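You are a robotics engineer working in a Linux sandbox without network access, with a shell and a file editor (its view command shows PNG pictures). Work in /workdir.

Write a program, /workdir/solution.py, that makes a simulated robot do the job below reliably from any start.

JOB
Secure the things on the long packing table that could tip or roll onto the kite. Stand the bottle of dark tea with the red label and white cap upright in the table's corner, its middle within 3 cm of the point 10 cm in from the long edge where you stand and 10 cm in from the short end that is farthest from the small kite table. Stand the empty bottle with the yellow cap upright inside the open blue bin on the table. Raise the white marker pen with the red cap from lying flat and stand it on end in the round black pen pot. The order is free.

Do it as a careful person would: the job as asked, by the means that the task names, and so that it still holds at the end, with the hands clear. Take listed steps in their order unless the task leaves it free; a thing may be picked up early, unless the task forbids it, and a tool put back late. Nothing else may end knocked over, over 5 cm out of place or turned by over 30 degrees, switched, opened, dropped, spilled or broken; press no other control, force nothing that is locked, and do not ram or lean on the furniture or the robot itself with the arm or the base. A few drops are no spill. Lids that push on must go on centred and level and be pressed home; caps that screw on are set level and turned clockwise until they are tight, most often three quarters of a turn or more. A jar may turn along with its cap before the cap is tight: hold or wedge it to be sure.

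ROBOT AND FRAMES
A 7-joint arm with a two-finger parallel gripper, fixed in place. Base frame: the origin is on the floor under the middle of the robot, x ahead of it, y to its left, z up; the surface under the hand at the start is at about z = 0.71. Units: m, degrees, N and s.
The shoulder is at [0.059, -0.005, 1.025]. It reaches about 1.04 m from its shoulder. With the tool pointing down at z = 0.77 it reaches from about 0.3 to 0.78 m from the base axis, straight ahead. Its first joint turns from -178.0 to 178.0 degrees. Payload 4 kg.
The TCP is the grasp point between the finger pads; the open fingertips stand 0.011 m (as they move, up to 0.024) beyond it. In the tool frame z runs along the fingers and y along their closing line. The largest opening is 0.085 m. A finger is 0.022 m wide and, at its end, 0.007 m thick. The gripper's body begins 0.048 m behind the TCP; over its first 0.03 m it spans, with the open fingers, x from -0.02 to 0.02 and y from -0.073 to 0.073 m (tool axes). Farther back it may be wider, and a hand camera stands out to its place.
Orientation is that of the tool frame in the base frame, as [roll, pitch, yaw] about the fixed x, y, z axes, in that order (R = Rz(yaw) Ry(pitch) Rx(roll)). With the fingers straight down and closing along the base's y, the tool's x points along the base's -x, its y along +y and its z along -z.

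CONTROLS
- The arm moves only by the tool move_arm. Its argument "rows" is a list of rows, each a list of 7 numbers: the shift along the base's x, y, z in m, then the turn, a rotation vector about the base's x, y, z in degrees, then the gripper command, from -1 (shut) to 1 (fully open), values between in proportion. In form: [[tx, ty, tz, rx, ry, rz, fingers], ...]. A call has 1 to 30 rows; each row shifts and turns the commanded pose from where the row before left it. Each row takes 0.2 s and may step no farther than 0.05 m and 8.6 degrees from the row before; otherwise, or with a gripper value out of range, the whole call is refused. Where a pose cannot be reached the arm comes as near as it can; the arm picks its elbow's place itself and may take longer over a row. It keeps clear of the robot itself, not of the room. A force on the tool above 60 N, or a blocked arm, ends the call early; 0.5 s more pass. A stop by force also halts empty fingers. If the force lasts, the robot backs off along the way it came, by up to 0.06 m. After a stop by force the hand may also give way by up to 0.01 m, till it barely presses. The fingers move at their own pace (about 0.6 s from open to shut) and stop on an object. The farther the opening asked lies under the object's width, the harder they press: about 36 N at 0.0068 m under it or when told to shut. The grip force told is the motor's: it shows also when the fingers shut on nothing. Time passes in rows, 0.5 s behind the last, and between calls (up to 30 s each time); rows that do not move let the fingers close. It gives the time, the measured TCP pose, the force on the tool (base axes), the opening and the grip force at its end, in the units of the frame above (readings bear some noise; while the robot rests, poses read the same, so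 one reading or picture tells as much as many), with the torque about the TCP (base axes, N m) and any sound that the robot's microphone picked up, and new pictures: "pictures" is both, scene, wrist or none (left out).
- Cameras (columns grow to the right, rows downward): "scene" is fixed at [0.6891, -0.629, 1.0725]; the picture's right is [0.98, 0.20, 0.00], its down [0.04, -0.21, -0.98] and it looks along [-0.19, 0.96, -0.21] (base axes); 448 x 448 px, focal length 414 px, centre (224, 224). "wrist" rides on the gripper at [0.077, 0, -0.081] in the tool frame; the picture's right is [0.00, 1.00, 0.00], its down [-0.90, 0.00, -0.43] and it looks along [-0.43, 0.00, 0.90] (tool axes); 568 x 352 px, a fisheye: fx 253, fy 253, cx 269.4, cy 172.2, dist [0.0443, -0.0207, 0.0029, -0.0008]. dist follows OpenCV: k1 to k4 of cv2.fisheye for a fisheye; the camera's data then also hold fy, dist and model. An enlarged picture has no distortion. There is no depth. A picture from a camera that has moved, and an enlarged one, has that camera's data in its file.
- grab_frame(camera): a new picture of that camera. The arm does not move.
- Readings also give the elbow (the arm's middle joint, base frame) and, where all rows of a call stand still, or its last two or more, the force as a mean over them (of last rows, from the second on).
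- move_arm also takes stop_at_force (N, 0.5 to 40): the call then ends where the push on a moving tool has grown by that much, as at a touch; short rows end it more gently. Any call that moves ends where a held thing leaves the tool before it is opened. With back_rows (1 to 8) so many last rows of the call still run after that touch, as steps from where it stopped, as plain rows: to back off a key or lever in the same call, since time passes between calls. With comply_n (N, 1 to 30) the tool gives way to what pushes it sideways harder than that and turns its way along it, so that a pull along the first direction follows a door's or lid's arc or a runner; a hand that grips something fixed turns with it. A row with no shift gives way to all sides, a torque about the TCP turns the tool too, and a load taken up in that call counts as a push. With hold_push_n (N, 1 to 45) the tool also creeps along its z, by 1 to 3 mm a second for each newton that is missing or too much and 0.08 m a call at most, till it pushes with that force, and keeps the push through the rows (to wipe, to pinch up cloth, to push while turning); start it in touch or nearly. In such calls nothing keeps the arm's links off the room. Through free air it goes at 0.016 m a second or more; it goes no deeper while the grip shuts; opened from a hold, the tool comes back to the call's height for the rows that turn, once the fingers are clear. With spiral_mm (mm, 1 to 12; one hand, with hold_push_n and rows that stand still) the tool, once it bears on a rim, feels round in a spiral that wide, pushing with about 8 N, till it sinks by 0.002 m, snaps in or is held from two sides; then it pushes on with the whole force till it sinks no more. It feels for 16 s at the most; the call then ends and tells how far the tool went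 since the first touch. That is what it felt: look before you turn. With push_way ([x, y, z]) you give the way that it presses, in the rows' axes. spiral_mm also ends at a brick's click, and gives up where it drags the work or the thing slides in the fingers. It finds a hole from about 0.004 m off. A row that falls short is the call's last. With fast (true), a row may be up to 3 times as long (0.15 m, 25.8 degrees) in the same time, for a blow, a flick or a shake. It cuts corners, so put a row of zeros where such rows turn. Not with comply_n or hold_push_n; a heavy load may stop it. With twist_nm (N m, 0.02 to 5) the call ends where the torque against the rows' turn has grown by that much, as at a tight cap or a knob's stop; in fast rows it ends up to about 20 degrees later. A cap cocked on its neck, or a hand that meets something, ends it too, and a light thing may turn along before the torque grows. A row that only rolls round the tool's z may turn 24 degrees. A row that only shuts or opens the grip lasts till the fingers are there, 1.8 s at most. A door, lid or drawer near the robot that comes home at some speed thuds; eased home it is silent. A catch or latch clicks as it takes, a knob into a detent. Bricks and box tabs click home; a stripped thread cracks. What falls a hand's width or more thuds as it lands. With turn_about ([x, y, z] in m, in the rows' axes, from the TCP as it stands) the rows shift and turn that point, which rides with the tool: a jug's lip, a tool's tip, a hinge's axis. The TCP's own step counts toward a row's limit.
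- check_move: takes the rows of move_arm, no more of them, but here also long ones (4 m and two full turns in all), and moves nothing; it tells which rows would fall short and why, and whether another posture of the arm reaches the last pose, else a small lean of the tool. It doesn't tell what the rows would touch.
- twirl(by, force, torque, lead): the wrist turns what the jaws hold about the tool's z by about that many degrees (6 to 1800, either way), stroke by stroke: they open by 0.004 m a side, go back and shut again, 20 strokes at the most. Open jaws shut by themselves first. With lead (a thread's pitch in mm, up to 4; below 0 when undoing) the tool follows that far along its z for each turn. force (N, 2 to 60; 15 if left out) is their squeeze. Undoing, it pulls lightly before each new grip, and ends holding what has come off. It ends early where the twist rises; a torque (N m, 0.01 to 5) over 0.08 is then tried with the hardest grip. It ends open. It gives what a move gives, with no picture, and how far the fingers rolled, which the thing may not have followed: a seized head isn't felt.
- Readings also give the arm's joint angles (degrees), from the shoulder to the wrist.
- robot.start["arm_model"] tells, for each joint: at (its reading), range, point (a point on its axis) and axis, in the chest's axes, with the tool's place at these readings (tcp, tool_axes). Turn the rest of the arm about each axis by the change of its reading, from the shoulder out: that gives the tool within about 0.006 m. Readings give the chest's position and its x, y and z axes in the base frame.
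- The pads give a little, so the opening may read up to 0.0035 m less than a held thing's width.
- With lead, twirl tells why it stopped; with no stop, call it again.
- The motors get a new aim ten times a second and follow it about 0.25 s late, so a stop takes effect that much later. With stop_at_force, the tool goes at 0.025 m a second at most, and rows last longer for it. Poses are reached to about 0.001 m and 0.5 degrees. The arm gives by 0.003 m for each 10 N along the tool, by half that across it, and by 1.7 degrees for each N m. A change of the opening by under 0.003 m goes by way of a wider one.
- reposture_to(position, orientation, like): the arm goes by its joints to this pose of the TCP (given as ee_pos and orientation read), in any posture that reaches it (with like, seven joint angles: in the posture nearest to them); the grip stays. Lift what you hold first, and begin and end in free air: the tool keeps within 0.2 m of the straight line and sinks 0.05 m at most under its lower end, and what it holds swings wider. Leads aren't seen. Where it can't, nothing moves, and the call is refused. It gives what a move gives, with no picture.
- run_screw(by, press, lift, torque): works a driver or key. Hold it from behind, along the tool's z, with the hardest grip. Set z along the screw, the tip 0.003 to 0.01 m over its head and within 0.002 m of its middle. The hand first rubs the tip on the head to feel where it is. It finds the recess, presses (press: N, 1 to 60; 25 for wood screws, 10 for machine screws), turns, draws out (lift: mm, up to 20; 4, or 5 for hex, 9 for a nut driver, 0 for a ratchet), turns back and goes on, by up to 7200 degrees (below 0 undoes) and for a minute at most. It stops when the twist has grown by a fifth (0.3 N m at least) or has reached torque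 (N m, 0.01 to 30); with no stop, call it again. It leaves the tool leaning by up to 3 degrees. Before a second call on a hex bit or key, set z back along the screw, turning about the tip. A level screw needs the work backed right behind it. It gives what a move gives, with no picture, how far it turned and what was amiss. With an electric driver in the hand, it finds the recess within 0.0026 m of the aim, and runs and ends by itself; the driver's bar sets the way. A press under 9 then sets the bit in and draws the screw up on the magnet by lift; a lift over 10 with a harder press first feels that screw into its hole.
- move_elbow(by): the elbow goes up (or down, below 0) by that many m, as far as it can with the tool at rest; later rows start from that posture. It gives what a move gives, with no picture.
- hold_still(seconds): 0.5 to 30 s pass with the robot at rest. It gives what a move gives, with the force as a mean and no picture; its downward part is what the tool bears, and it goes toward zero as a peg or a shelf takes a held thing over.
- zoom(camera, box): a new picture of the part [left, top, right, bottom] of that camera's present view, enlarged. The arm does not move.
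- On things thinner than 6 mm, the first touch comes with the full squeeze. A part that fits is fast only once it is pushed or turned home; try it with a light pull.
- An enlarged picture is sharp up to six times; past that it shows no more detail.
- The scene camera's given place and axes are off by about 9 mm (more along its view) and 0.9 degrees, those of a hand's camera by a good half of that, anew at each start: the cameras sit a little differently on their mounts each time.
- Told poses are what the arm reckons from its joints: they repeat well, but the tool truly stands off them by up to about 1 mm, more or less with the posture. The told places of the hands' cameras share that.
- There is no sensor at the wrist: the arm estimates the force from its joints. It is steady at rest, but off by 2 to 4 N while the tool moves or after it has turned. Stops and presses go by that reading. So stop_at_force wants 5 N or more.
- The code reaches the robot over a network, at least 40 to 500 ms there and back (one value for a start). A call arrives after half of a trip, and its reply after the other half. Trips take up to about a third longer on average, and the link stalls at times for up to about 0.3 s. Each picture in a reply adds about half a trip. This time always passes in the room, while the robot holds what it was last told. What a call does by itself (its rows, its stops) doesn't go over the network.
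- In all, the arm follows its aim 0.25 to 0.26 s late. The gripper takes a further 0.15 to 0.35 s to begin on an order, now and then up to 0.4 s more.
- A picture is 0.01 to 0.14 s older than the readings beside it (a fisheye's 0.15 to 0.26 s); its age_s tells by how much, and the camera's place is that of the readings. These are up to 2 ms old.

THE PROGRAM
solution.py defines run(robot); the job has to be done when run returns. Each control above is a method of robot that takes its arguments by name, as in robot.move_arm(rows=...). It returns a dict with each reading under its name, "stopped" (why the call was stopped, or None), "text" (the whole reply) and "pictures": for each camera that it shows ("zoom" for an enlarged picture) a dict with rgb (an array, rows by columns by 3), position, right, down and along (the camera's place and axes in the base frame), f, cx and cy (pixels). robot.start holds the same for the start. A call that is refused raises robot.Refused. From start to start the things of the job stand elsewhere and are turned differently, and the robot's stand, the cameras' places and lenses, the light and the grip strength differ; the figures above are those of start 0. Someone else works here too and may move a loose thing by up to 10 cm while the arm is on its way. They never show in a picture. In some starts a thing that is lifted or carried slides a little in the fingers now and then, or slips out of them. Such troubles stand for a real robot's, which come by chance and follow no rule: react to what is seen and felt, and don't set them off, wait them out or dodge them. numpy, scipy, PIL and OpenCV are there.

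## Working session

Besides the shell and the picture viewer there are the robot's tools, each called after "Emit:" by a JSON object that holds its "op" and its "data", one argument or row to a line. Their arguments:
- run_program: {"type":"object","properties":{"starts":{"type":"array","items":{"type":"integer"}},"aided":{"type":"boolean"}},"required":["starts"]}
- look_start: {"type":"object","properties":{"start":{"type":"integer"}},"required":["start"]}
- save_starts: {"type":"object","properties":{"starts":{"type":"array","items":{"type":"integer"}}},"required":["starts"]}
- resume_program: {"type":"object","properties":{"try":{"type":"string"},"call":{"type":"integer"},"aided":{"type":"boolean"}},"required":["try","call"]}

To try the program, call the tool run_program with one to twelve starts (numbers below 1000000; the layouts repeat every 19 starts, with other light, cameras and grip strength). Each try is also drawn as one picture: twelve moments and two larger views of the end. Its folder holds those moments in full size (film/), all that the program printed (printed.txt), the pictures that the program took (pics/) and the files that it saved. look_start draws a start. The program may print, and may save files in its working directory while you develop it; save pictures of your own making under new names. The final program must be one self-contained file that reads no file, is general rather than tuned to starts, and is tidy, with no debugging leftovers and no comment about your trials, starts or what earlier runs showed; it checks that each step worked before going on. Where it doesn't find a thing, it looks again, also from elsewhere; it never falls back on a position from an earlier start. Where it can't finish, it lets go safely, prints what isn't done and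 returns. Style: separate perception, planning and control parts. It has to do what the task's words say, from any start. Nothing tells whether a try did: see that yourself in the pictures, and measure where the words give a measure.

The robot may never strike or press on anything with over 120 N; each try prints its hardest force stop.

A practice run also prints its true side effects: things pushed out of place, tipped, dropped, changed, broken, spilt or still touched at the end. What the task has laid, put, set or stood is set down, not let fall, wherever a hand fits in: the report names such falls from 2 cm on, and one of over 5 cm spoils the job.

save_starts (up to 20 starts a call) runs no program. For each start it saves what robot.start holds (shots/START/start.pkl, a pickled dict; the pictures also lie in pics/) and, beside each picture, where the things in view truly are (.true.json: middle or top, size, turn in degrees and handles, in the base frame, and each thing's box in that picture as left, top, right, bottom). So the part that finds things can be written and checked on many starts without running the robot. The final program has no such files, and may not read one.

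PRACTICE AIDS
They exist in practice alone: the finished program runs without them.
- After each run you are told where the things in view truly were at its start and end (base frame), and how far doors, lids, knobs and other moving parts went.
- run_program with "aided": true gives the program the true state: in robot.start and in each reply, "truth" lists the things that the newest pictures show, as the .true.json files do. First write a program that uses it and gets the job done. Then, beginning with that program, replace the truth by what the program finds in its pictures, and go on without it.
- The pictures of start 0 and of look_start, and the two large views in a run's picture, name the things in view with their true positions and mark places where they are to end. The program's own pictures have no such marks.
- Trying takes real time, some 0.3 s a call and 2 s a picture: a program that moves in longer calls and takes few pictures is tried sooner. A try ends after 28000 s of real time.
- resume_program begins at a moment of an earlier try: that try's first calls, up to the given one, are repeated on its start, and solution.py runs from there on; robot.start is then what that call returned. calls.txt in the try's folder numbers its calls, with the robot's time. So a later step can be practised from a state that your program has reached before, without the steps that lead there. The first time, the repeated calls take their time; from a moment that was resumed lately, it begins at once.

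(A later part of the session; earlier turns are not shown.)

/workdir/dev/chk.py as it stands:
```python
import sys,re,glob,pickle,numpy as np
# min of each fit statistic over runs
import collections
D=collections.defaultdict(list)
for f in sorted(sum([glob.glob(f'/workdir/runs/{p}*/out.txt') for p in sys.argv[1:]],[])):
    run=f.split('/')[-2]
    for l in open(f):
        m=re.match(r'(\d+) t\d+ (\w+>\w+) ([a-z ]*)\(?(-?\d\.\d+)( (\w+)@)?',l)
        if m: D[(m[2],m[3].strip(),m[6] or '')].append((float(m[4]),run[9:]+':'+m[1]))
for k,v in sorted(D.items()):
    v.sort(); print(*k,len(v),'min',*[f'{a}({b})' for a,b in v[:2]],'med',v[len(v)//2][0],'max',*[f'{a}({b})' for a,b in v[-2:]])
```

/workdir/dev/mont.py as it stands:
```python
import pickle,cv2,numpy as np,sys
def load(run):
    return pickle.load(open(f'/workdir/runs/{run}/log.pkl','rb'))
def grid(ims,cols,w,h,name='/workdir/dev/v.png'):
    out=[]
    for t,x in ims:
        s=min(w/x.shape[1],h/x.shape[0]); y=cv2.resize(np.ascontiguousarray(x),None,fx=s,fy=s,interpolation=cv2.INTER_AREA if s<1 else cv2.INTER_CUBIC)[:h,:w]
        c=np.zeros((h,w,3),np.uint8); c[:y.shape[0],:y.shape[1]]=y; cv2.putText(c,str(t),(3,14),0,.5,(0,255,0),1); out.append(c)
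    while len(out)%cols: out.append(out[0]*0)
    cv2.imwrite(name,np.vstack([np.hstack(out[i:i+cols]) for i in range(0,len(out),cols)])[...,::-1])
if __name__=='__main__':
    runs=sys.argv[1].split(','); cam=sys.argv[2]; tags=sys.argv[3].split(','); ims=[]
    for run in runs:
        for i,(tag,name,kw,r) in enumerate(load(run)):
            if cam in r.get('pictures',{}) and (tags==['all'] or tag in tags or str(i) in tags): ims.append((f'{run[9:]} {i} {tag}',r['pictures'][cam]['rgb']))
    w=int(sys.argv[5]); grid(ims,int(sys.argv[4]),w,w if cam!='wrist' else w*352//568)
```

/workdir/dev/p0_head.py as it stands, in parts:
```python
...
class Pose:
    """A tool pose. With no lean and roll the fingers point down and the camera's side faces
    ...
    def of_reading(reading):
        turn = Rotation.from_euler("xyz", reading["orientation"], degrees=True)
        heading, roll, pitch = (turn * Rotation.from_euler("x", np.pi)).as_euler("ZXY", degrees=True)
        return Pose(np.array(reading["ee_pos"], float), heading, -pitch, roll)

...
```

Emit:
{"op": "run_program", "data": {
  "starts": [21,22,23,24,25,26,27,28,29,30,31,32]
}}

```text
start 21: the program ran to its end; ended at 532 s after 188 calls; force stops 0; side effects: none; picture: runs/008_start21/film.png
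truly, at the start (base frame, m): empty bottle middle [0.221, 0.366, 0.823], turned -114.0 degrees; packing table front top [0.643, 0.064, 0.71], turned -45.0 degrees; empty bottle middle [0.414, 0.179, 0.823], turned -75.0 degrees; marker pen middle [0.503, 0.395, 0.719], turned -87.0 degrees; pen pot middle [0.32, 0.313, 0.759], turned -158.0 degrees; lid middle [0.414, 0.179, 0.932], turned -75.0 degrees; lid middle [0.221, 0.366, 0.932], turned -114.0 degrees
truly, at the end (base frame, m): empty bottle middle [0.161, 0.5, 0.823], turned -102.0 degrees; packing table front top [0.643, 0.064, 0.71], turned -45.0 degrees; empty bottle middle [0.777, -0.029, 0.827], turned -104.0 degrees; parts bin top [0.776, -0.028, 0.714], turned -143.0 degrees; marker pen middle [0.317, 0.311, 0.781], turned -60.0 degrees; pen pot middle [0.32, 0.313, 0.759], turned -158.0 degrees; lid middle [0.161, 0.5, 0.932], turned -102.0 degrees
Looking again, since the marker pen is no longer where it was.
Looking again, since the marker pen is no longer between the fingers.
Looking again, since the marker pen is no longer between the fingers.
Looking again, since the marker pen is no longer between the fingers.
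Looking again, since the marker pen is no longer between the fingers.
Both bottles and the pen stand in their places.

start 22: the program ran to its end; ended at 193 s after 77 calls; force stops 0; side effects: none; picture: runs/008_start22/film.png
truly, at the start (base frame, m): empty bottle middle [0.307, 0.554, 0.823], turned 68.0 degrees; empty bottle middle [0.532, 0.322, 0.823], turned 116.0 degrees; marker pen middle [0.641, 0.432, 0.719], turned -37.0 degrees; pen pot middle [0.238, 0.405, 0.759], turned -59.0 degrees; lid middle [0.307, 0.554, 0.932], turned 68.0 degrees; lid middle [0.532, 0.322, 0.932], turned 116.0 degrees
truly, at the end (base frame, m): empty bottle middle [0.162, 0.57, 0.823], turned 82.0 degrees; packing table front top [0.643, 0.135, 0.71], turned -45.0 degrees; empty bottle middle [0.705, 0.148, 0.827], turned 95.0 degrees; marker pen middle [0.239, 0.403, 0.781], turned 149.0 degrees; pen pot middle [0.238, 0.405, 0.759], turned -59.0 degrees; lid middle [0.162, 0.57, 0.932], turned 82.0 degrees
Both bottles and the pen stand in their places.

start 23: the program ran to its end; ended at 197 s after 76 calls; force stops 0; side effects: none; picture: runs/008_start23/film.png
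truly, at the start (base frame, m): empty bottle middle [0.293, 0.387, 0.823], turned 117.0 degrees; empty bottle middle [0.513, 0.237, 0.823], turned -25.0 degrees; marker pen middle [0.566, 0.446, 0.719], turned 67.0 degrees; pen pot middle [0.346, 0.552, 0.759], turned 138.0 degrees; lid middle [0.293, 0.387, 0.932], turned 117.0 degrees; lid middle [0.513, 0.237, 0.932], turned -25.0 degrees
truly, at the end (base frame, m): empty bottle middle [0.2, 0.535, 0.823], turned 134.0 degrees; empty bottle middle [0.718, 0.075, 0.827], turned -46.0 degrees; marker pen middle [0.344, 0.552, 0.781], turned -19.0 degrees; pen pot middle [0.346, 0.552, 0.759], turned 138.0 degrees; lid middle [0.2, 0.535, 0.932], turned 134.0 degrees
Both bottles and the pen stand in their places.

start 24: the program ran to its end; ended at 196 s after 76 calls; force stops 0; side effects: none; picture: runs/008_start24/film.png
truly, at the start (base frame, m): empty bottle middle [0.461, 0.42, 0.823], turned 85.0 degrees; empty bottle middle [0.497, 0.185, 0.823], turned -14.0 degrees; parts bin top [0.725, 0.052, 0.714], turned -101.0 degrees; marker pen middle [0.556, 0.368, 0.719], turned 70.0 degrees; pen pot middle [0.273, 0.311, 0.759], turned 56.0 degrees; lid middle [0.497, 0.185, 0.932], turned -15.0 degrees
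truly, at the end (base frame, m): empty bottle middle [0.199, 0.465, 0.823], turned 112.0 degrees; packing table front top [0.679, 0.028, 0.71], turned -45.0 degrees; empty bottle middle [0.728, 0.052, 0.827], turned -34.0 degrees; marker pen middle [0.27, 0.314, 0.781], turned -50.0 degrees; pen pot middle [0.273, 0.311, 0.759], turned 56.0 degrees; lid middle [0.199, 0.465, 0.932], turned 112.0 degrees
Both bottles and the pen stand in their places.

start 25: the program ran to its end; ended at 182 s after 77 calls; force stops 0; side effects: none; picture: runs/008_start25/film.png
truly, at the start (base frame, m): empty bottle middle [0.299, 0.344, 0.823], turned 112.0 degrees; empty bottle middle [0.431, 0.227, 0.823], turned 45.0 degrees; marker pen middle [0.612, 0.323, 0.719], turned -10.0 degrees; pen pot middle [0.325, 0.513, 0.759], turned -33.0 degrees; lid middle [0.299, 0.344, 0.932], turned 112.0 degrees; lid middle [0.431, 0.227, 0.932], turned 45.0 degrees
truly, at the end (base frame, m): empty bottle middle [0.162, 0.498, 0.823], turned 136.0 degrees; packing table front top [0.643, 0.064, 0.71], turned -45.0 degrees; empty bottle middle [0.736, 0.081, 0.827], turned 20.0 degrees; marker pen middle [0.323, 0.51, 0.781], turned 148.0 degrees; pen pot middle [0.325, 0.513, 0.759], turned -33.0 degrees; lid middle [0.162, 0.498, 0.932], turned 136.0 degrees
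Both bottles and the pen stand in their places.

start 26: the program ran to its end; ended at 283 s after 94 calls; force stops 0; side effects: none; picture: runs/008_start26/film.png
truly, at the start (base frame, m): empty bottle middle [0.288, 0.344, 0.823], turned 28.0 degrees; packing table front top [0.643, 0.064, 0.71], turned -45.0 degrees; empty bottle middle [0.502, 0.193, 0.823], turned 43.0 degrees; marker pen middle [0.523, 0.388, 0.719], turned 125.0 degrees; pen pot middle [0.247, 0.589, 0.759], turned -96.0 degrees; lid middle [0.288, 0.344, 0.932], turned 28.0 degrees; lid middle [0.502, 0.193, 0.932], turned 43.0 degrees
truly, at the end (base frame, m): empty bottle middle [0.163, 0.5, 0.823], turned 51.0 degrees; packing table front top [0.643, 0.064, 0.71], turned -45.0 degrees; empty bottle middle [0.753, -0.052, 0.827], turned 15.0 degrees; marker pen middle [0.247, 0.587, 0.781], turned -154.0 degrees; pen pot middle [0.247, 0.589, 0.759], turned -96.0 degrees; lid middle [0.163, 0.5, 0.932], turned 51.0 degrees
Looking again, since the marker pen is no longer where it was.
Both bottles and the pen stand in their places.

start 27: the program ran to its end; ended at 191 s after 73 calls; force stops 0; side effects: none; picture: runs/008_start27/film.png
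truly, at the start (base frame, m): empty bottle middle [0.478, 0.296, 0.823], turned -173.0 degrees; packing table front top [0.679, 0.099, 0.71], turned -45.0 degrees; empty bottle middle [0.481, 0.46, 0.823], turned 47.0 degrees; parts bin top [0.64, 0.142, 0.714], turned 119.0 degrees; marker pen middle [0.631, 0.424, 0.719], turned 123.0 degrees; pen pot middle [0.285, 0.408, 0.759], turned 68.0 degrees; lid middle [0.478, 0.296, 0.932], turned -173.0 degrees; lid middle [0.481, 0.46, 0.932], turned 46.0 degrees; bin marked CLIPS middle [0.64, 0.142, 0.772], turned 119.0 degrees
truly, at the end (base frame, m): empty bottle middle [0.197, 0.536, 0.823], turned -132.0 degrees; packing table front top [0.679, 0.099, 0.71], turned -45.0 degrees; empty bottle middle [0.626, 0.135, 0.827], turned 12.0 degrees; marker pen middle [0.278, 0.396, 0.779], turned -102.0 degrees; pen pot middle [0.284, 0.409, 0.759], turned 68.0 degrees; lid middle [0.197, 0.536, 0.932], turned -132.0 degrees
Looking again, since the marker pen is no longer between the fingers.
Both bottles and the pen stand in their places.

start 28: the program ran to its end; ended at 364 s after 138 calls; force stops 0; side effects: none; picture: runs/008_start28/film.png
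truly, at the start (base frame, m): empty bottle middle [0.491, 0.177, 0.823], turned 122.0 degrees; packing table front top [0.679, 0.099, 0.71], turned -45.0 degrees; empty bottle middle [0.514, 0.295, 0.823], turned -150.0 degrees; marker pen middle [0.624, 0.384, 0.719], turned -46.0 degrees; pen pot middle [0.382, 0.337, 0.759], turned -177.0 degrees; lid middle [0.514, 0.295, 0.932], turned -150.0 degrees
truly, at the end (base frame, m): empty bottle middle [0.199, 0.536, 0.823], turned 178.0 degrees; packing table front top [0.679, 0.099, 0.71], turned -45.0 degrees; empty bottle middle [0.682, 0.043, 0.827], turned -178.0 degrees; marker pen middle [0.381, 0.334, 0.781], turned 130.0 degrees; pen pot middle [0.382, 0.337, 0.759], turned -177.0 degrees; lid middle [0.199, 0.536, 0.932], turned 178.0 degrees
Looking again, since the tea bottle is no longer between the fingers.
Looking again, since the marker pen is no longer between the fingers.
Looking again, since the marker pen is no longer between the fingers.
Both bottles and the pen stand in their places.

start 29: the program ran to its end; ended at 195 s after 77 calls; force stops 0; side effects: none; picture: runs/008_start29/film.png
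truly, at the start (base frame, m): empty bottle middle [0.326, 0.344, 0.823], turned -26.0 degrees; empty bottle middle [0.498, 0.184, 0.823], turned 135.0 degrees; marker pen middle [0.592, 0.455, 0.719], turned -42.0 degrees; pen pot middle [0.413, 0.431, 0.759], turned 32.0 degrees; lid middle [0.326, 0.344, 0.932], turned -26.0 degrees; lid middle [0.498, 0.184, 0.932], turned 134.0 degrees
truly, at the end (base frame, m): empty bottle middle [0.234, 0.501, 0.823], turned -7.0 degrees; empty bottle middle [0.692, 0.022, 0.827], turned 114.0 degrees; marker pen middle [0.413, 0.43, 0.781], turned 120.0 degrees; pen pot middle [0.413, 0.431, 0.759], turned 32.0 degrees; lid middle [0.234, 0.501, 0.932], turned -7.0 degrees
Both bottles and the pen stand in their places.

start 30: the program ran to its end; ended at 236 s after 83 calls; force stops 0; side effects: none; picture: runs/008_start30/film.png
truly, at the start (base frame, m): empty bottle middle [0.41, 0.234, 0.823], turned 172.0 degrees; packing table front top [0.679, 0.029, 0.71], turned -45.0 degrees; empty bottle middle [0.478, 0.154, 0.823], turned -160.0 degrees; parts bin top [0.811, 0.018, 0.714], turned -139.0 degrees; marker pen middle [0.558, 0.403, 0.719], turned -85.0 degrees; pen pot middle [0.321, 0.327, 0.759], turned -172.0 degrees; lid middle [0.41, 0.234, 0.932], turned 172.0 degrees; lid middle [0.478, 0.154, 0.932], turned -160.0 degrees
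truly, at the end (base frame, m): empty bottle middle [0.198, 0.465, 0.823], turned -148.0 degrees; packing table front top [0.679, 0.029, 0.71], turned -45.0 degrees; empty bottle middle [0.814, 0.015, 0.827], turned 180.0 degrees; parts bin top [0.811, 0.018, 0.714], turned -139.0 degrees; marker pen middle [0.321, 0.324, 0.781], turned -49.0 degrees; pen pot middle [0.321, 0.327, 0.759], turned -172.0 degrees; lid middle [0.198, 0.465, 0.932], turned -148.0 degrees
Both bottles and the pen stand in their places.

start 31: the program ran to its end; ended at 312 s after 109 calls; force stops 0; side effects: none; picture: runs/008_start31/film.png
truly, at the start (base frame, m): empty bottle middle [0.315, 0.337, 0.823], turned 151.0 degrees; empty bottle middle [0.483, 0.282, 0.823], turned -160.0 degrees; marker pen middle [0.495, 0.454, 0.719], turned 102.0 degrees; pen pot middle [0.297, 0.523, 0.759], turned -160.0 degrees; lid middle [0.315, 0.337, 0.932], turned 151.0 degrees
truly, at the end (base frame, m): empty bottle middle [0.159, 0.501, 0.823], turned 179.0 degrees; empty bottle middle [0.622, 0.074, 0.827], turned 173.0 degrees; marker pen middle [0.294, 0.525, 0.781], turned -11.0 degrees; pen pot middle [0.297, 0.523, 0.759], turned -160.0 degrees; lid middle [0.159, 0.501, 0.932], turned 179.0 degrees
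Looking again, since the marker pen is no longer between the fingers.
Looking again, since the marker pen is no longer between the fingers.
Both bottles and the pen stand in their places.

start 32: the program ran to its end; ended at 193 s after 78 calls; force stops 0; side effects: none; picture: runs/008_start32/film.png
truly, at the start (base frame, m): empty bottle middle [0.504, 0.144, 0.823], turned 79.0 degrees; packing table front top [0.679, 0.099, 0.71], turned -45.0 degrees; empty bottle middle [0.462, 0.273, 0.823], turned -129.0 degrees; marker pen middle [0.477, 0.482, 0.719], turned 5.0 degrees; pen pot middle [0.308, 0.436, 0.759], turned -69.0 degrees; lid middle [0.462, 0.273, 0.932], turned -129.0 degrees; lid middle [0.504, 0.144, 0.932], turned 79.0 degrees
truly, at the end (base frame, m): empty bottle middle [0.198, 0.538, 0.823], turned 137.0 degrees; empty bottle middle [0.737, 0.112, 0.827], turned -154.0 degrees; marker pen middle [0.311, 0.435, 0.781], turned 4.0 degrees; pen pot middle [0.308, 0.436, 0.759], turned -69.0 degrees; lid middle [0.198, 0.538, 0.932], turned 137.0 degrees
Both bottles and the pen stand in their places.
```

```bash
cd /workdir/dev && cat > t_loss.py <<'E'
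from common import *
for f in sorted(sum([glob.glob(f'/workdir/runs/{p}*/log.pkl') for p in sys.argv[1:]],[])):
    L=pickle.load(open(f,'rb')); g=None
    for i,(tag,name,kw,r) in enumerate(L):
        if name=='zoom': continue
        if tag.endswith('grip'): g=i
        if 'release' in tag: g=None
        if g and r['gripper_width']<.012:
            print(f.split('/')[-2],i,tag,'rows',len(kw['rows']),(r['stopped'] or '')[8:17],'dt',[round(x[3]['time']-L[g][3]['time'],1) for x in L[g+1:i+1]],'w',[round(x[3]['gripper_width']*1e3,1) for x in L[g:i]],'F',L[g][3]['grip_force'],'z',r['ee_pos'][2],'lean',round(Pose.of_reading(L[g][3]).lean),round(Pose.of_reading(r).lean),r.get('heard')); g=None
E
python3 t_loss.py 006 008; python3 chk.py 008 | cut -c1-160
```

```text
006_start19 56 pot_pen.travel rows 6  dt [0.8, 2.7] w [20.4, 20.4] F 35.0 z 0.785 lean 30 30 None
006_start19 106 move_bottle.lower.feel_toward rows 17 in row 16 dt [1.6, 2.3, 5.7, 6.5, 10.3] w [26.5, 26.5, 26.5, 26.5, 26.5] F 35.0 z 0.9925 lean 25 25 thud
008_start21 70 pot_pen.travel rows 6 in row 6: dt [0.9, 3.5] w [20.3, 20.0] F 23.6 z 0.7822 lean 40 40 None
008_start21 89 pot_pen.travel rows 6 in row 6: dt [0.9, 3.5] w [20.3, 20.3] F 24.0 z 0.7822 lean 40 40 None
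008_start21 109 pot_pen.travel rows 6  dt [0.9, 3.0] w [19.7, 19.7] F 24.3 z 0.7832 lean 40 40 None
008_start21 140 pot_pen.go_to.travel rows 6 in row 6: dt [0.8, 3.0, 7.5, 8.4, 11.3, 12.2, 14.3, 18.8, 23.3, 26.6, 28.6, 29.5, 32.3] w [18.0, 18.0, 18.0, 17.7, 17.7, 17.7, 17.7, 17.7, 17.7, 17.7, 17.7, 17.7, 17.7] F 23.9 z 0.9437 lean 40 -46 thud
008_start27 64 pot_pen.lower.feel_toward rows 19 in row 14 dt [1.0, 3.2, 7.1, 8.1, 11.6, 12.6, 14.6, 18.1] w [20.3, 20.3, 20.3, 20.3, 20.3, 20.3, 20.3, 20.3] F 26.0 z 0.904 lean 20 -71 None
008_start28 38 move_bottle.travel rows 5  dt [1.7] w [30.3] F 31.9 z 0.9696 lean 0 0 None
008_start28 75 pot_pen.go_to.travel rows 11 in row 8: dt [0.9, 2.9, 5.6] w [16.7, 16.7, 16.7] F 33.5 z 0.8776 lean 40 8 None
008_start28 95 pot_pen.travel rows 6  dt [0.9, 3.0] w [16.7, 16.7] F 32.6 z 0.7835 lean 40 40 None
008_start31 41 pot_pen.go_to.travel rows 17 in row 8: dt [1.1, 3.4, 6.4] w [16.6, 16.6, 16.6] F 37.9 z 0.8867 lean 40 29 None
008_start31 67 pot_pen.lower.feel_toward rows 19 in row 10 dt [1.0, 3.4, 8.4, 9.4, 12.6, 13.6, 15.9, 18.6] w [16.6, 16.6, 16.6, 16.6, 16.6, 16.6, 16.6, 16.6] F 38.1 z 0.9283 lean 40 -50 thud
lower>feel_toward   35 min -0.014(21:136) -0.004(32:46) med -0.0 max 0.001(28:122) 0.001(29:61)
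move_bottle>plan_pick empty  12 min 1.643(31:17) 1.807(29:31) med 1.914 max 2.401(21:31) 2.925(30:17)
move_bottle>plan_pick tea  13 min 0.049(22:15) 0.076(25:15) med 0.124 max 0.287(28:50) 0.389(32:55)
notice_moves>search bin standing bin 7 min 0.453(24:47) 0.453(30:49) med 0.534 max 0.536(28:56) 0.603(24:43)
pose_in_pot>held_pen  pen 42 min 0.895(21:139) 0.934(30:45) med 0.988 max 1.0(31:61) 1.0(32:39)
pose_in_pot>plan_stand   42 min 0.0(22:56) 0.0(22:58) med 0.046 max 0.731(32:43) 0.766(32:39)
pot_pen>pen_in_pot  pen 10 min 0.602(32:53) 0.608(30:55) med 0.717 max 0.741(22:68) 0.741(28:129)
pot_pen>plan_pick pen  21 min 0.022(26:36) 0.12(30:35) med 0.424 max 0.975(27:52) 1.731(32:33)
seek>find pen pen 2 min 0.676(21:187) 0.68(30:82) med 0.68 max 0.676(21:187) 0.68(30:82)
seek>find pot pot 2 min 0.592(31:108) 0.611(31:81) med 0.611 max 0.592(31:108) 0.611(31:81)
still_there>refine standing pot 9 min 0.603(24:47) 0.625(29:62) med 0.672 max 0.722(25:62) 0.74(28:123)
survey>find bin bin 35 min 0.625(23:76) 0.646(32:78) med 0.797 max 0.921(28:13) 0.939(25:13)
survey>find empty empty 35 min 0.519(26:94) 0.528(26:47) med 0.744 max 0.87(27:13) 0.901(22:13)
survey>find pen pen 35 min 0.314(30:78) 0.398(21:183) med 0.707 max 0.77(21:79) 0.772(21:99)
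survey>find pot pot 35 min 0.387(31:104) 0.398(31:77) med 0.506 max 0.579(22:13) 0.599(24:13)
survey>find tea tea 35 min 0.574(21:13) 0.582(30:13) med 0.646 max 0.737(27:13) 0.76(22:13)
take>feel_toward   44 min 0.0(21:106) 0.0(21:18) med 0.001 max 0.002(23:58) 0.002(26:20)
update>find empty empty 1 min 0.774(31:30) med 0.774 max 0.774(31:30)
update>find pen pen 2 min 0.501(21:51) 0.762(26:38) med 0.762 max 0.501(21:51) 0.762(26:38)
update>find pot pot 30 min 0.429(26:34) 0.44(25:46) med 0.748 max 0.785(26:59) 0.791(21:139)
update>find tea tea 26 min 0.484(24:67) 0.519(21:17) med 0.589 max 0.66(32:69) 0.786(21:15)
update>refine lying pen 42 min 0.0(26:38) 0.061(21:51) med 0.911 max 0.994(31:36) 1.0(31:57)
update>refine standing bin 12 min 0.857(32:15) 0.862(22:29) med 0.918 max 0.929(29:29) 0.945(28:15)
update>refine standing empty 36 min 0.77(31:30) 0.834(29:33) med 0.975 max 0.998(23:29) 0.998(30:31)
update>refine standing pot 35 min 0.67(26:49) 0.673(24:31) med 0.75 max 0.812(24:41) 0.826(23:41)
update>refine standing tea 38 min 0.484(24:67) 0.518(21:17) med 0.619 max 0.942(22:15) 0.967(24:55)
```

```bash
cd /workdir/dev && wc -l p*.py x_log.py build.sh && cat build.sh && cat p0_head.py p3_ctrl.py
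```

```text
  205 p0_head.py
  133 p1a_cam.py
  354 p1b_see.py
   72 p1c_scene.py
  409 p2_plan.py
  135 p3_ctrl.py
  298 p4_job.py
   55 x_log.py
    2 build.sh
 1663 total
#!/bin/bash
cd /workdir/dev; cat p0_head.py p1a_cam.py p1b_see.py p1c_scene.py p2_plan.py p3_ctrl.py p4_job.py "$@" > ../solution.py; python3 -c "import sys; sys.path.insert(0,'/workdir'); sys.dont_write_bytecode=True; import solution; print('ok',sys.version[:6])"
"""Secure the tea bottle, the empty bottle and the marker pen on the packing table."""
import functools
import itertools
from dataclasses import dataclass, replace

import cv2
import numpy as np
from scipy import ndimage, optimize
from scipy.spatial import cKDTree
from scipy.spatial.transform import Rotation

UP = np.array([0.0, 0.0, 1.0])

# Sizes of the things (m).
BOTTLE_HEIGHT, BOTTLE_RADIUS = 0.229, 0.032
CAP_HEIGHT, CAP_RADIUS = 0.014, 0.0155
PEN_LENGTH, PEN_RADIUS = 0.135, 0.009
POT_HEIGHT, POT_RADIUS, POT_FLOOR = 0.098, 0.040, 0.004
BIN_LENGTH, BIN_WIDTH, BIN_HEIGHT, BIN_FLOOR = 0.235, 0.150, 0.125, 0.004
BIN_TAPER = np.array([0.012, 0.012, 0.0])
CORNER_INSET = 0.10

# Outlines of the round things: (distance from the foot, radius).
BOTTLE_OUTLINE = ((0.0, BOTTLE_RADIUS), (0.172, BOTTLE_RADIUS), (0.19, 0.028), (0.21, CAP_RADIUS), (BOTTLE_HEIGHT, CAP_RADIUS))
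OUTLINES = {
    "tea": BOTTLE_OUTLINE,
    "empty": BOTTLE_OUTLINE,
    "pen": ((0.0, PEN_RADIUS), (PEN_LENGTH, PEN_RADIUS)),
    "pot": ((0.0, POT_RADIUS), (POT_HEIGHT, POT_RADIUS)),
}

# The robot (m).
SHOULDER = np.array([0.06, 0.0, 1.025])
UPPER_ARM, FOREARM, WRIST_TO_TCP = 0.4208, 0.3143, 0.3095
FULL_OPENING = 0.085
CAMERA_IN_TOOL = np.array([0.077, 0.0, -0.081])
NOMINAL_TABLE_Z = 0.71

# Handling (m).
BACK_OFF = 0.06
CARRY_GAP = 0.03
PEN_GRIP, PEN_OPENING = 0.021, 0.042
PEN_HOVER = POT_HEIGHT + 0.02
GRIP_WIDTHS = {"tea": (0.022, 0.038), "empty": (0.022, 0.038), "pen": (0.012, 0.026)}

STEPS = {
    "tea": "stand the tea bottle in the table's corner",
    "empty": "stand the empty bottle in the blue bin",
    "pen": "stand the marker pen in the pen pot",
}
BOTTLES = ("tea", "empty")
CONTAINERS = {"empty": "bin", "pen": "pot"}
NAMES = {"bin": "blue bin", "pot": "pen pot", "tea": "tea bottle", "empty": "empty bottle", "pen": "marker pen"}


# ======================================================================================
# Geometry
# ======================================================================================

def wrap(degrees):
    return (degrees + 180.0) % 360.0 - 180.0


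def unit(v):
    return v / np.linalg.norm(v, axis=-1, keepdims=True)


def level(degrees):
    """Level unit vector(s) with the given bearing."""
    a = np.radians(degrees)
    return np.stack([np.cos(a), np.sin(a), np.zeros_like(a)], axis=-1)


def bearing(v):
    return float(np.degrees(np.arctan2(v[1], v[0])))


def azimuth(point):
    """Bearing of a point as seen from the shoulder."""
    return bearing(point[:2] - SHOULDER[:2])


def apart(a, b):
    """Level distance between two points."""
    return float(np.linalg.norm(a[:2] - b[:2]))


def at_height(point, z):
    return np.array([point[0], point[1], z])


def angle_between(a, b):
    return float(np.degrees(np.arccos(np.clip(unit(a) @ unit(b), -1.0, 1.0))))


@dataclass(frozen=True)
class Pose:
    """A tool pose. With no lean and roll the fingers point down and the camera's side faces
    `heading`; `lean` swings the fingers toward the heading, `roll` turns the tool about it."""
    at: np.ndarray
    heading: float
    lean: float = 0.0
    roll: float = 0.0

    @staticmethod
    def of_reading(reading):
        turn = Rotation.from_euler("xyz", reading["orientation"], degrees=True)
        heading, roll, pitch = (turn * Rotation.from_euler("x", np.pi)).as_euler("ZXY", degrees=True)
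        return Pose(np.array(reading["ee_pos"], float), heading, -pitch, roll)

    @property
    def axes(self):
        turn = Rotation.from_euler("ZXY", [self.heading, self.roll, -self.lean], degrees=True)
        return turn.as_matrix() * [1.0, -1.0, -1.0]

    @property
    def twist(self):
        """Heading relative to the arm; the last joint has its stop where this is 180 degrees."""
        return wrap(self.heading - azimuth(self.at))

    def shifted(self, by):
        return replace(self, at=self.at + by)

    def advanced(self, by):
        """The pose shifted along the fingers."""
        return self.shifted(by * self.axes[:, 2])


@dataclass(frozen=True)
class Thing:
    """A thing's place: the middle of its foot and its axis (for the bin, its long side)."""
    kind: str
    foot: np.ndarray
    axis: np.ndarray

    @property
    def length(self):
        return OUTLINES[self.kind][-1][0]

    @property
    def head(self):
        return self.foot + self.length * self.axis

    @property
    def middle(self):
        return self.foot + UP * BIN_HEIGHT / 2 if self.kind == "bin" else (self.foot + self.head) / 2

    @property
    def upright(self):
        return self.axis[2] > 0.99

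    @property
    def elevation(self):
        return 90.0 - angle_between(self.axis, UP)

    @property
    def reversed(self):
        return Thing(self.kind, self.head, -self.axis)

    def surface(self):
        """Points on the thing's walls, about a centimetre apart."""
        if self.kind == "bin":
            along, across = np.linspace(-0.5, 0.5, 21), np.linspace(-0.5, 0.5, 14)
            ring = np.array([(a, s) for a in along for s in (-0.5, 0.5)] + [(s, a) for a in across for s in (-0.5, 0.5)])
            ring = ring * [BIN_LENGTH, BIN_WIDTH] @ [self.axis, np.cross(UP, self.axis)]
            return np.concatenate([self.foot + ring + z * UP for z in np.linspace(0, BIN_HEIGHT, 7)])
        steps = np.linspace(0, self.length, int(self.length / 0.014) + 2)
        radii = np.interp(steps, *np.transpose(OUTLINES[self.kind]))
        return np.concatenate([circle(self.foot + s * self.axis, self.axis, r, 16) for s, r in zip(steps, radii)])


def in_tool(thing, pose):
    return Thing(thing.kind, (thing.foot - pose.at) @ pose.axes, thing.axis @ pose.axes)


def in_room(load, pose):
    return Thing(load.kind, pose.at + pose.axes @ load.foot, pose.axes @ load.axis)


def circle(centre, normal, radius, count):
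    u = unit(np.cross(normal, UP if abs(normal[2]) < 0.9 else [0.0, -1.0, 0.0]))
    a = np.linspace(0, 2 * np.pi, count, endpoint=False)[:, None]
    return centre + radius * (np.cos(a) * u + np.sin(a) * np.cross(normal, u))


@dataclass(frozen=True)
class Table:
    """The table top: the corner of the job, the way along the near edge and the way inward."""
    corner: np.ndarray
    along: np.ndarray
    inward: np.ndarray

    @property
    def z(self):
        return float(self.corner[2])

    @property
    def corner_spot(self):
        return self.corner + CORNER_INSET * (self.along + self.inward)

    def margin(self, points):
        """How far points lie inside the two edges that meet at the corner."""
        offset = points - self.corner
        return np.minimum(offset @ self.along, offset @ self.inward)



# ======================================================================================
# Control
# ======================================================================================

class Setback(Exception):
    """A step did not work out; the job goes on from a new look at the table."""


class Arm:
    """Moves the tool along paths, works the fingers and keeps watch over what they hold."""
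    ROW_TIME, MAX_ROWS = 0.2, 30
    TOUCH = 6.0

    def __init__(self, robot):
        self.robot = robot
        self.reading = robot.start
        self.fingers = 1.0
        self.load = None    # the held thing, in the tool frame
        self.trail = []     # the poses passed since it was taken up

    @property
    def pose(self):
        return Pose.of_reading(self.reading)

    @property
    def opening(self):
        return self.reading["gripper_width"]

    def _call(self, control, **arguments):
        try:
            self.reading = getattr(self.robot, control)(**arguments)
        except self.robot.Refused as refusal:
            raise Setback(f"the robot refused a move ({refusal})") from refusal
        if self.load is not None and self.opening < GRIP_WIDTHS[self.load.kind][0]:
            lost, self.load = self.load, None
            raise Setback(f"the {NAMES[lost.kind]} is no longer between the fingers")

    def _row(self, a, b):
        turn = Rotation.from_matrix(b.axes @ a.axes.T).as_rotvec(degrees=True)
        return [*(b.at - a.at).tolist(), *turn.tolist(), self.fingers]

    def follow(self, path, speed=0.2, turn_speed=36.0, **stops):
        """Go through the poses, easing in and out. Returns why the arm stopped early, or None."""
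        poses = [self.pose, *path]
        turns = Rotation.from_matrix([p.axes for p in poses])
        shifts = np.linalg.norm(np.diff([p.at for p in poses], axis=0), axis=1)
        swings = np.degrees((turns[1:] * turns[:-1].inv()).magnitude())
        clock = np.r_[0, np.cumsum(np.maximum(shifts / speed, swings / turn_speed) + 1e-6)]
        calls = int(clock[-1] / (self.ROW_TIME * (self.MAX_ROWS - 3))) + 1
        count = int(clock[-1] / calls / self.ROW_TIME) + 3
        pace = np.minimum(np.minimum(np.arange(1, count + 1), np.arange(count, 0, -1)), 3)
        for call in range(calls):
            marks = np.interp((call + np.cumsum(pace) / pace.sum()) * clock[-1] / calls, clock, np.arange(len(poses)))
            legs = np.minimum(marks.astype(int), len(poses) - 2)
            aims = [self.pose] + [blend(poses[i], poses[i + 1], mark - i) for i, mark in zip(legs, marks)]
            self._call("move_arm", rows=[self._row(a, b) for a, b in zip(aims, aims[1:])], **stops)
            if self.reading["stopped"]:
                self.trail += aims[:1 + int(np.argmin([np.linalg.norm(p.at - self.pose.at) for p in aims]))]
                return self.reading["stopped"]
            self.trail += aims
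        return None

    def travel(self, path, **how):
        """Follow a path that has to be gone to its end."""
        if path is None:
            raise Setback("there is no clear way for the arm")
        stopped = self.follow(path, **how)
        if stopped:
            raise Setback(f"a move ended early ({stopped})")
        if np.linalg.norm(self.pose.at - path[-1].at) > 0.012:
            raise Setback("the arm fell short of its aim")

    def feel_toward(self, pose, beyond=0.0):
        """Creep to the pose, and so much lower, until a touch. Returns how far short of the pose that was."""
        for _ in range(4):
            before = self.pose.at
            stopped = self.follow([pose.shifted(-beyond * UP)], speed=0.02, stop_at_force=self.TOUCH)
            short = float(np.linalg.norm(self.pose.at - pose.at + beyond * UP)) - beyond
            if not stopped or short < 0.004 or np.linalg.norm(self.pose.at - before) < 0.004:
                break
        return short

    def aim_fingers(self, opening):
        """Set the opening that the fingers go to during the next move."""
        self.fingers = float(np.clip(2 * opening / FULL_OPENING - 1, -1, 1))

    def stand_still(self, rows=3, **arguments):
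        self._call("move_arm", rows=[[0.0] * 6 + [self.fingers]] * rows, **arguments)
        return self.reading

    def grip(self, thing):
        """Shut the fingers on the thing, which they draw into their middle plane."""
        self.aim_fingers(0.0)
        self.stand_still(4)
        least, most = GRIP_WIDTHS[thing.kind]
        if not least < self.opening < most:
            raise Setback(f"the fingers did not get hold of the {NAMES[thing.kind]}")
        load = in_tool(thing, self.pose)
        pinched, axis = (0.018 * UP - load.foot) @ load.axis, unit(load.axis * [1, 0, 1])
        load = Thing(thing.kind, (load.foot + pinched * load.axis) * [1, 0, 1] - pinched * axis, axis)
        self.load = min(load, load.reversed, key=lambda held: np.linalg.norm(held.head))
        self.trail = [self.pose]

    def release(self):
        """Open the fingers and draw them back from what they held."""
        self.load = None
        self.aim_fingers(self.opening + 0.026)
        self.stand_still(4)
        self.follow([self.pose.advanced(-BACK_OFF)], speed=0.06)

    def put_back(self):
        """Take the load back the way it came and set it down there."""
        origin = self.trail[0]
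        way = [p for p in self.trail[::-1] if np.linalg.norm(p.at - origin.at) > 0.025]
        if way:
            self.follow(way, speed=0.08)
        self.feel_toward(origin)
        self.release()

    def rise(self, z):
        """Go up to a height, straight at first, and open the empty fingers there."""
        if self.fingers == -1.0 and self.opening > 0.004:
            self.release()
        if self.pose.at[2] < z:
            for _ in range(2):
                if not self.follow([raised(self.pose, min(z, self.pose.at[2] + 0.08)), raised(self.pose, z)], speed=0.12):
                    break
        self.aim_fingers(FULL_OPENING)

    def reposture(self, pose):
        """Go by the joints into the elbow-up posture that the plans assume."""
        orientation = Rotation.from_matrix(pose.axes).as_euler("xyz", degrees=True)
        self._call("reposture_to", position=pose.at.tolist(), orientation=orientation.tolist(), like=posture(pose)[0].tolist())
```

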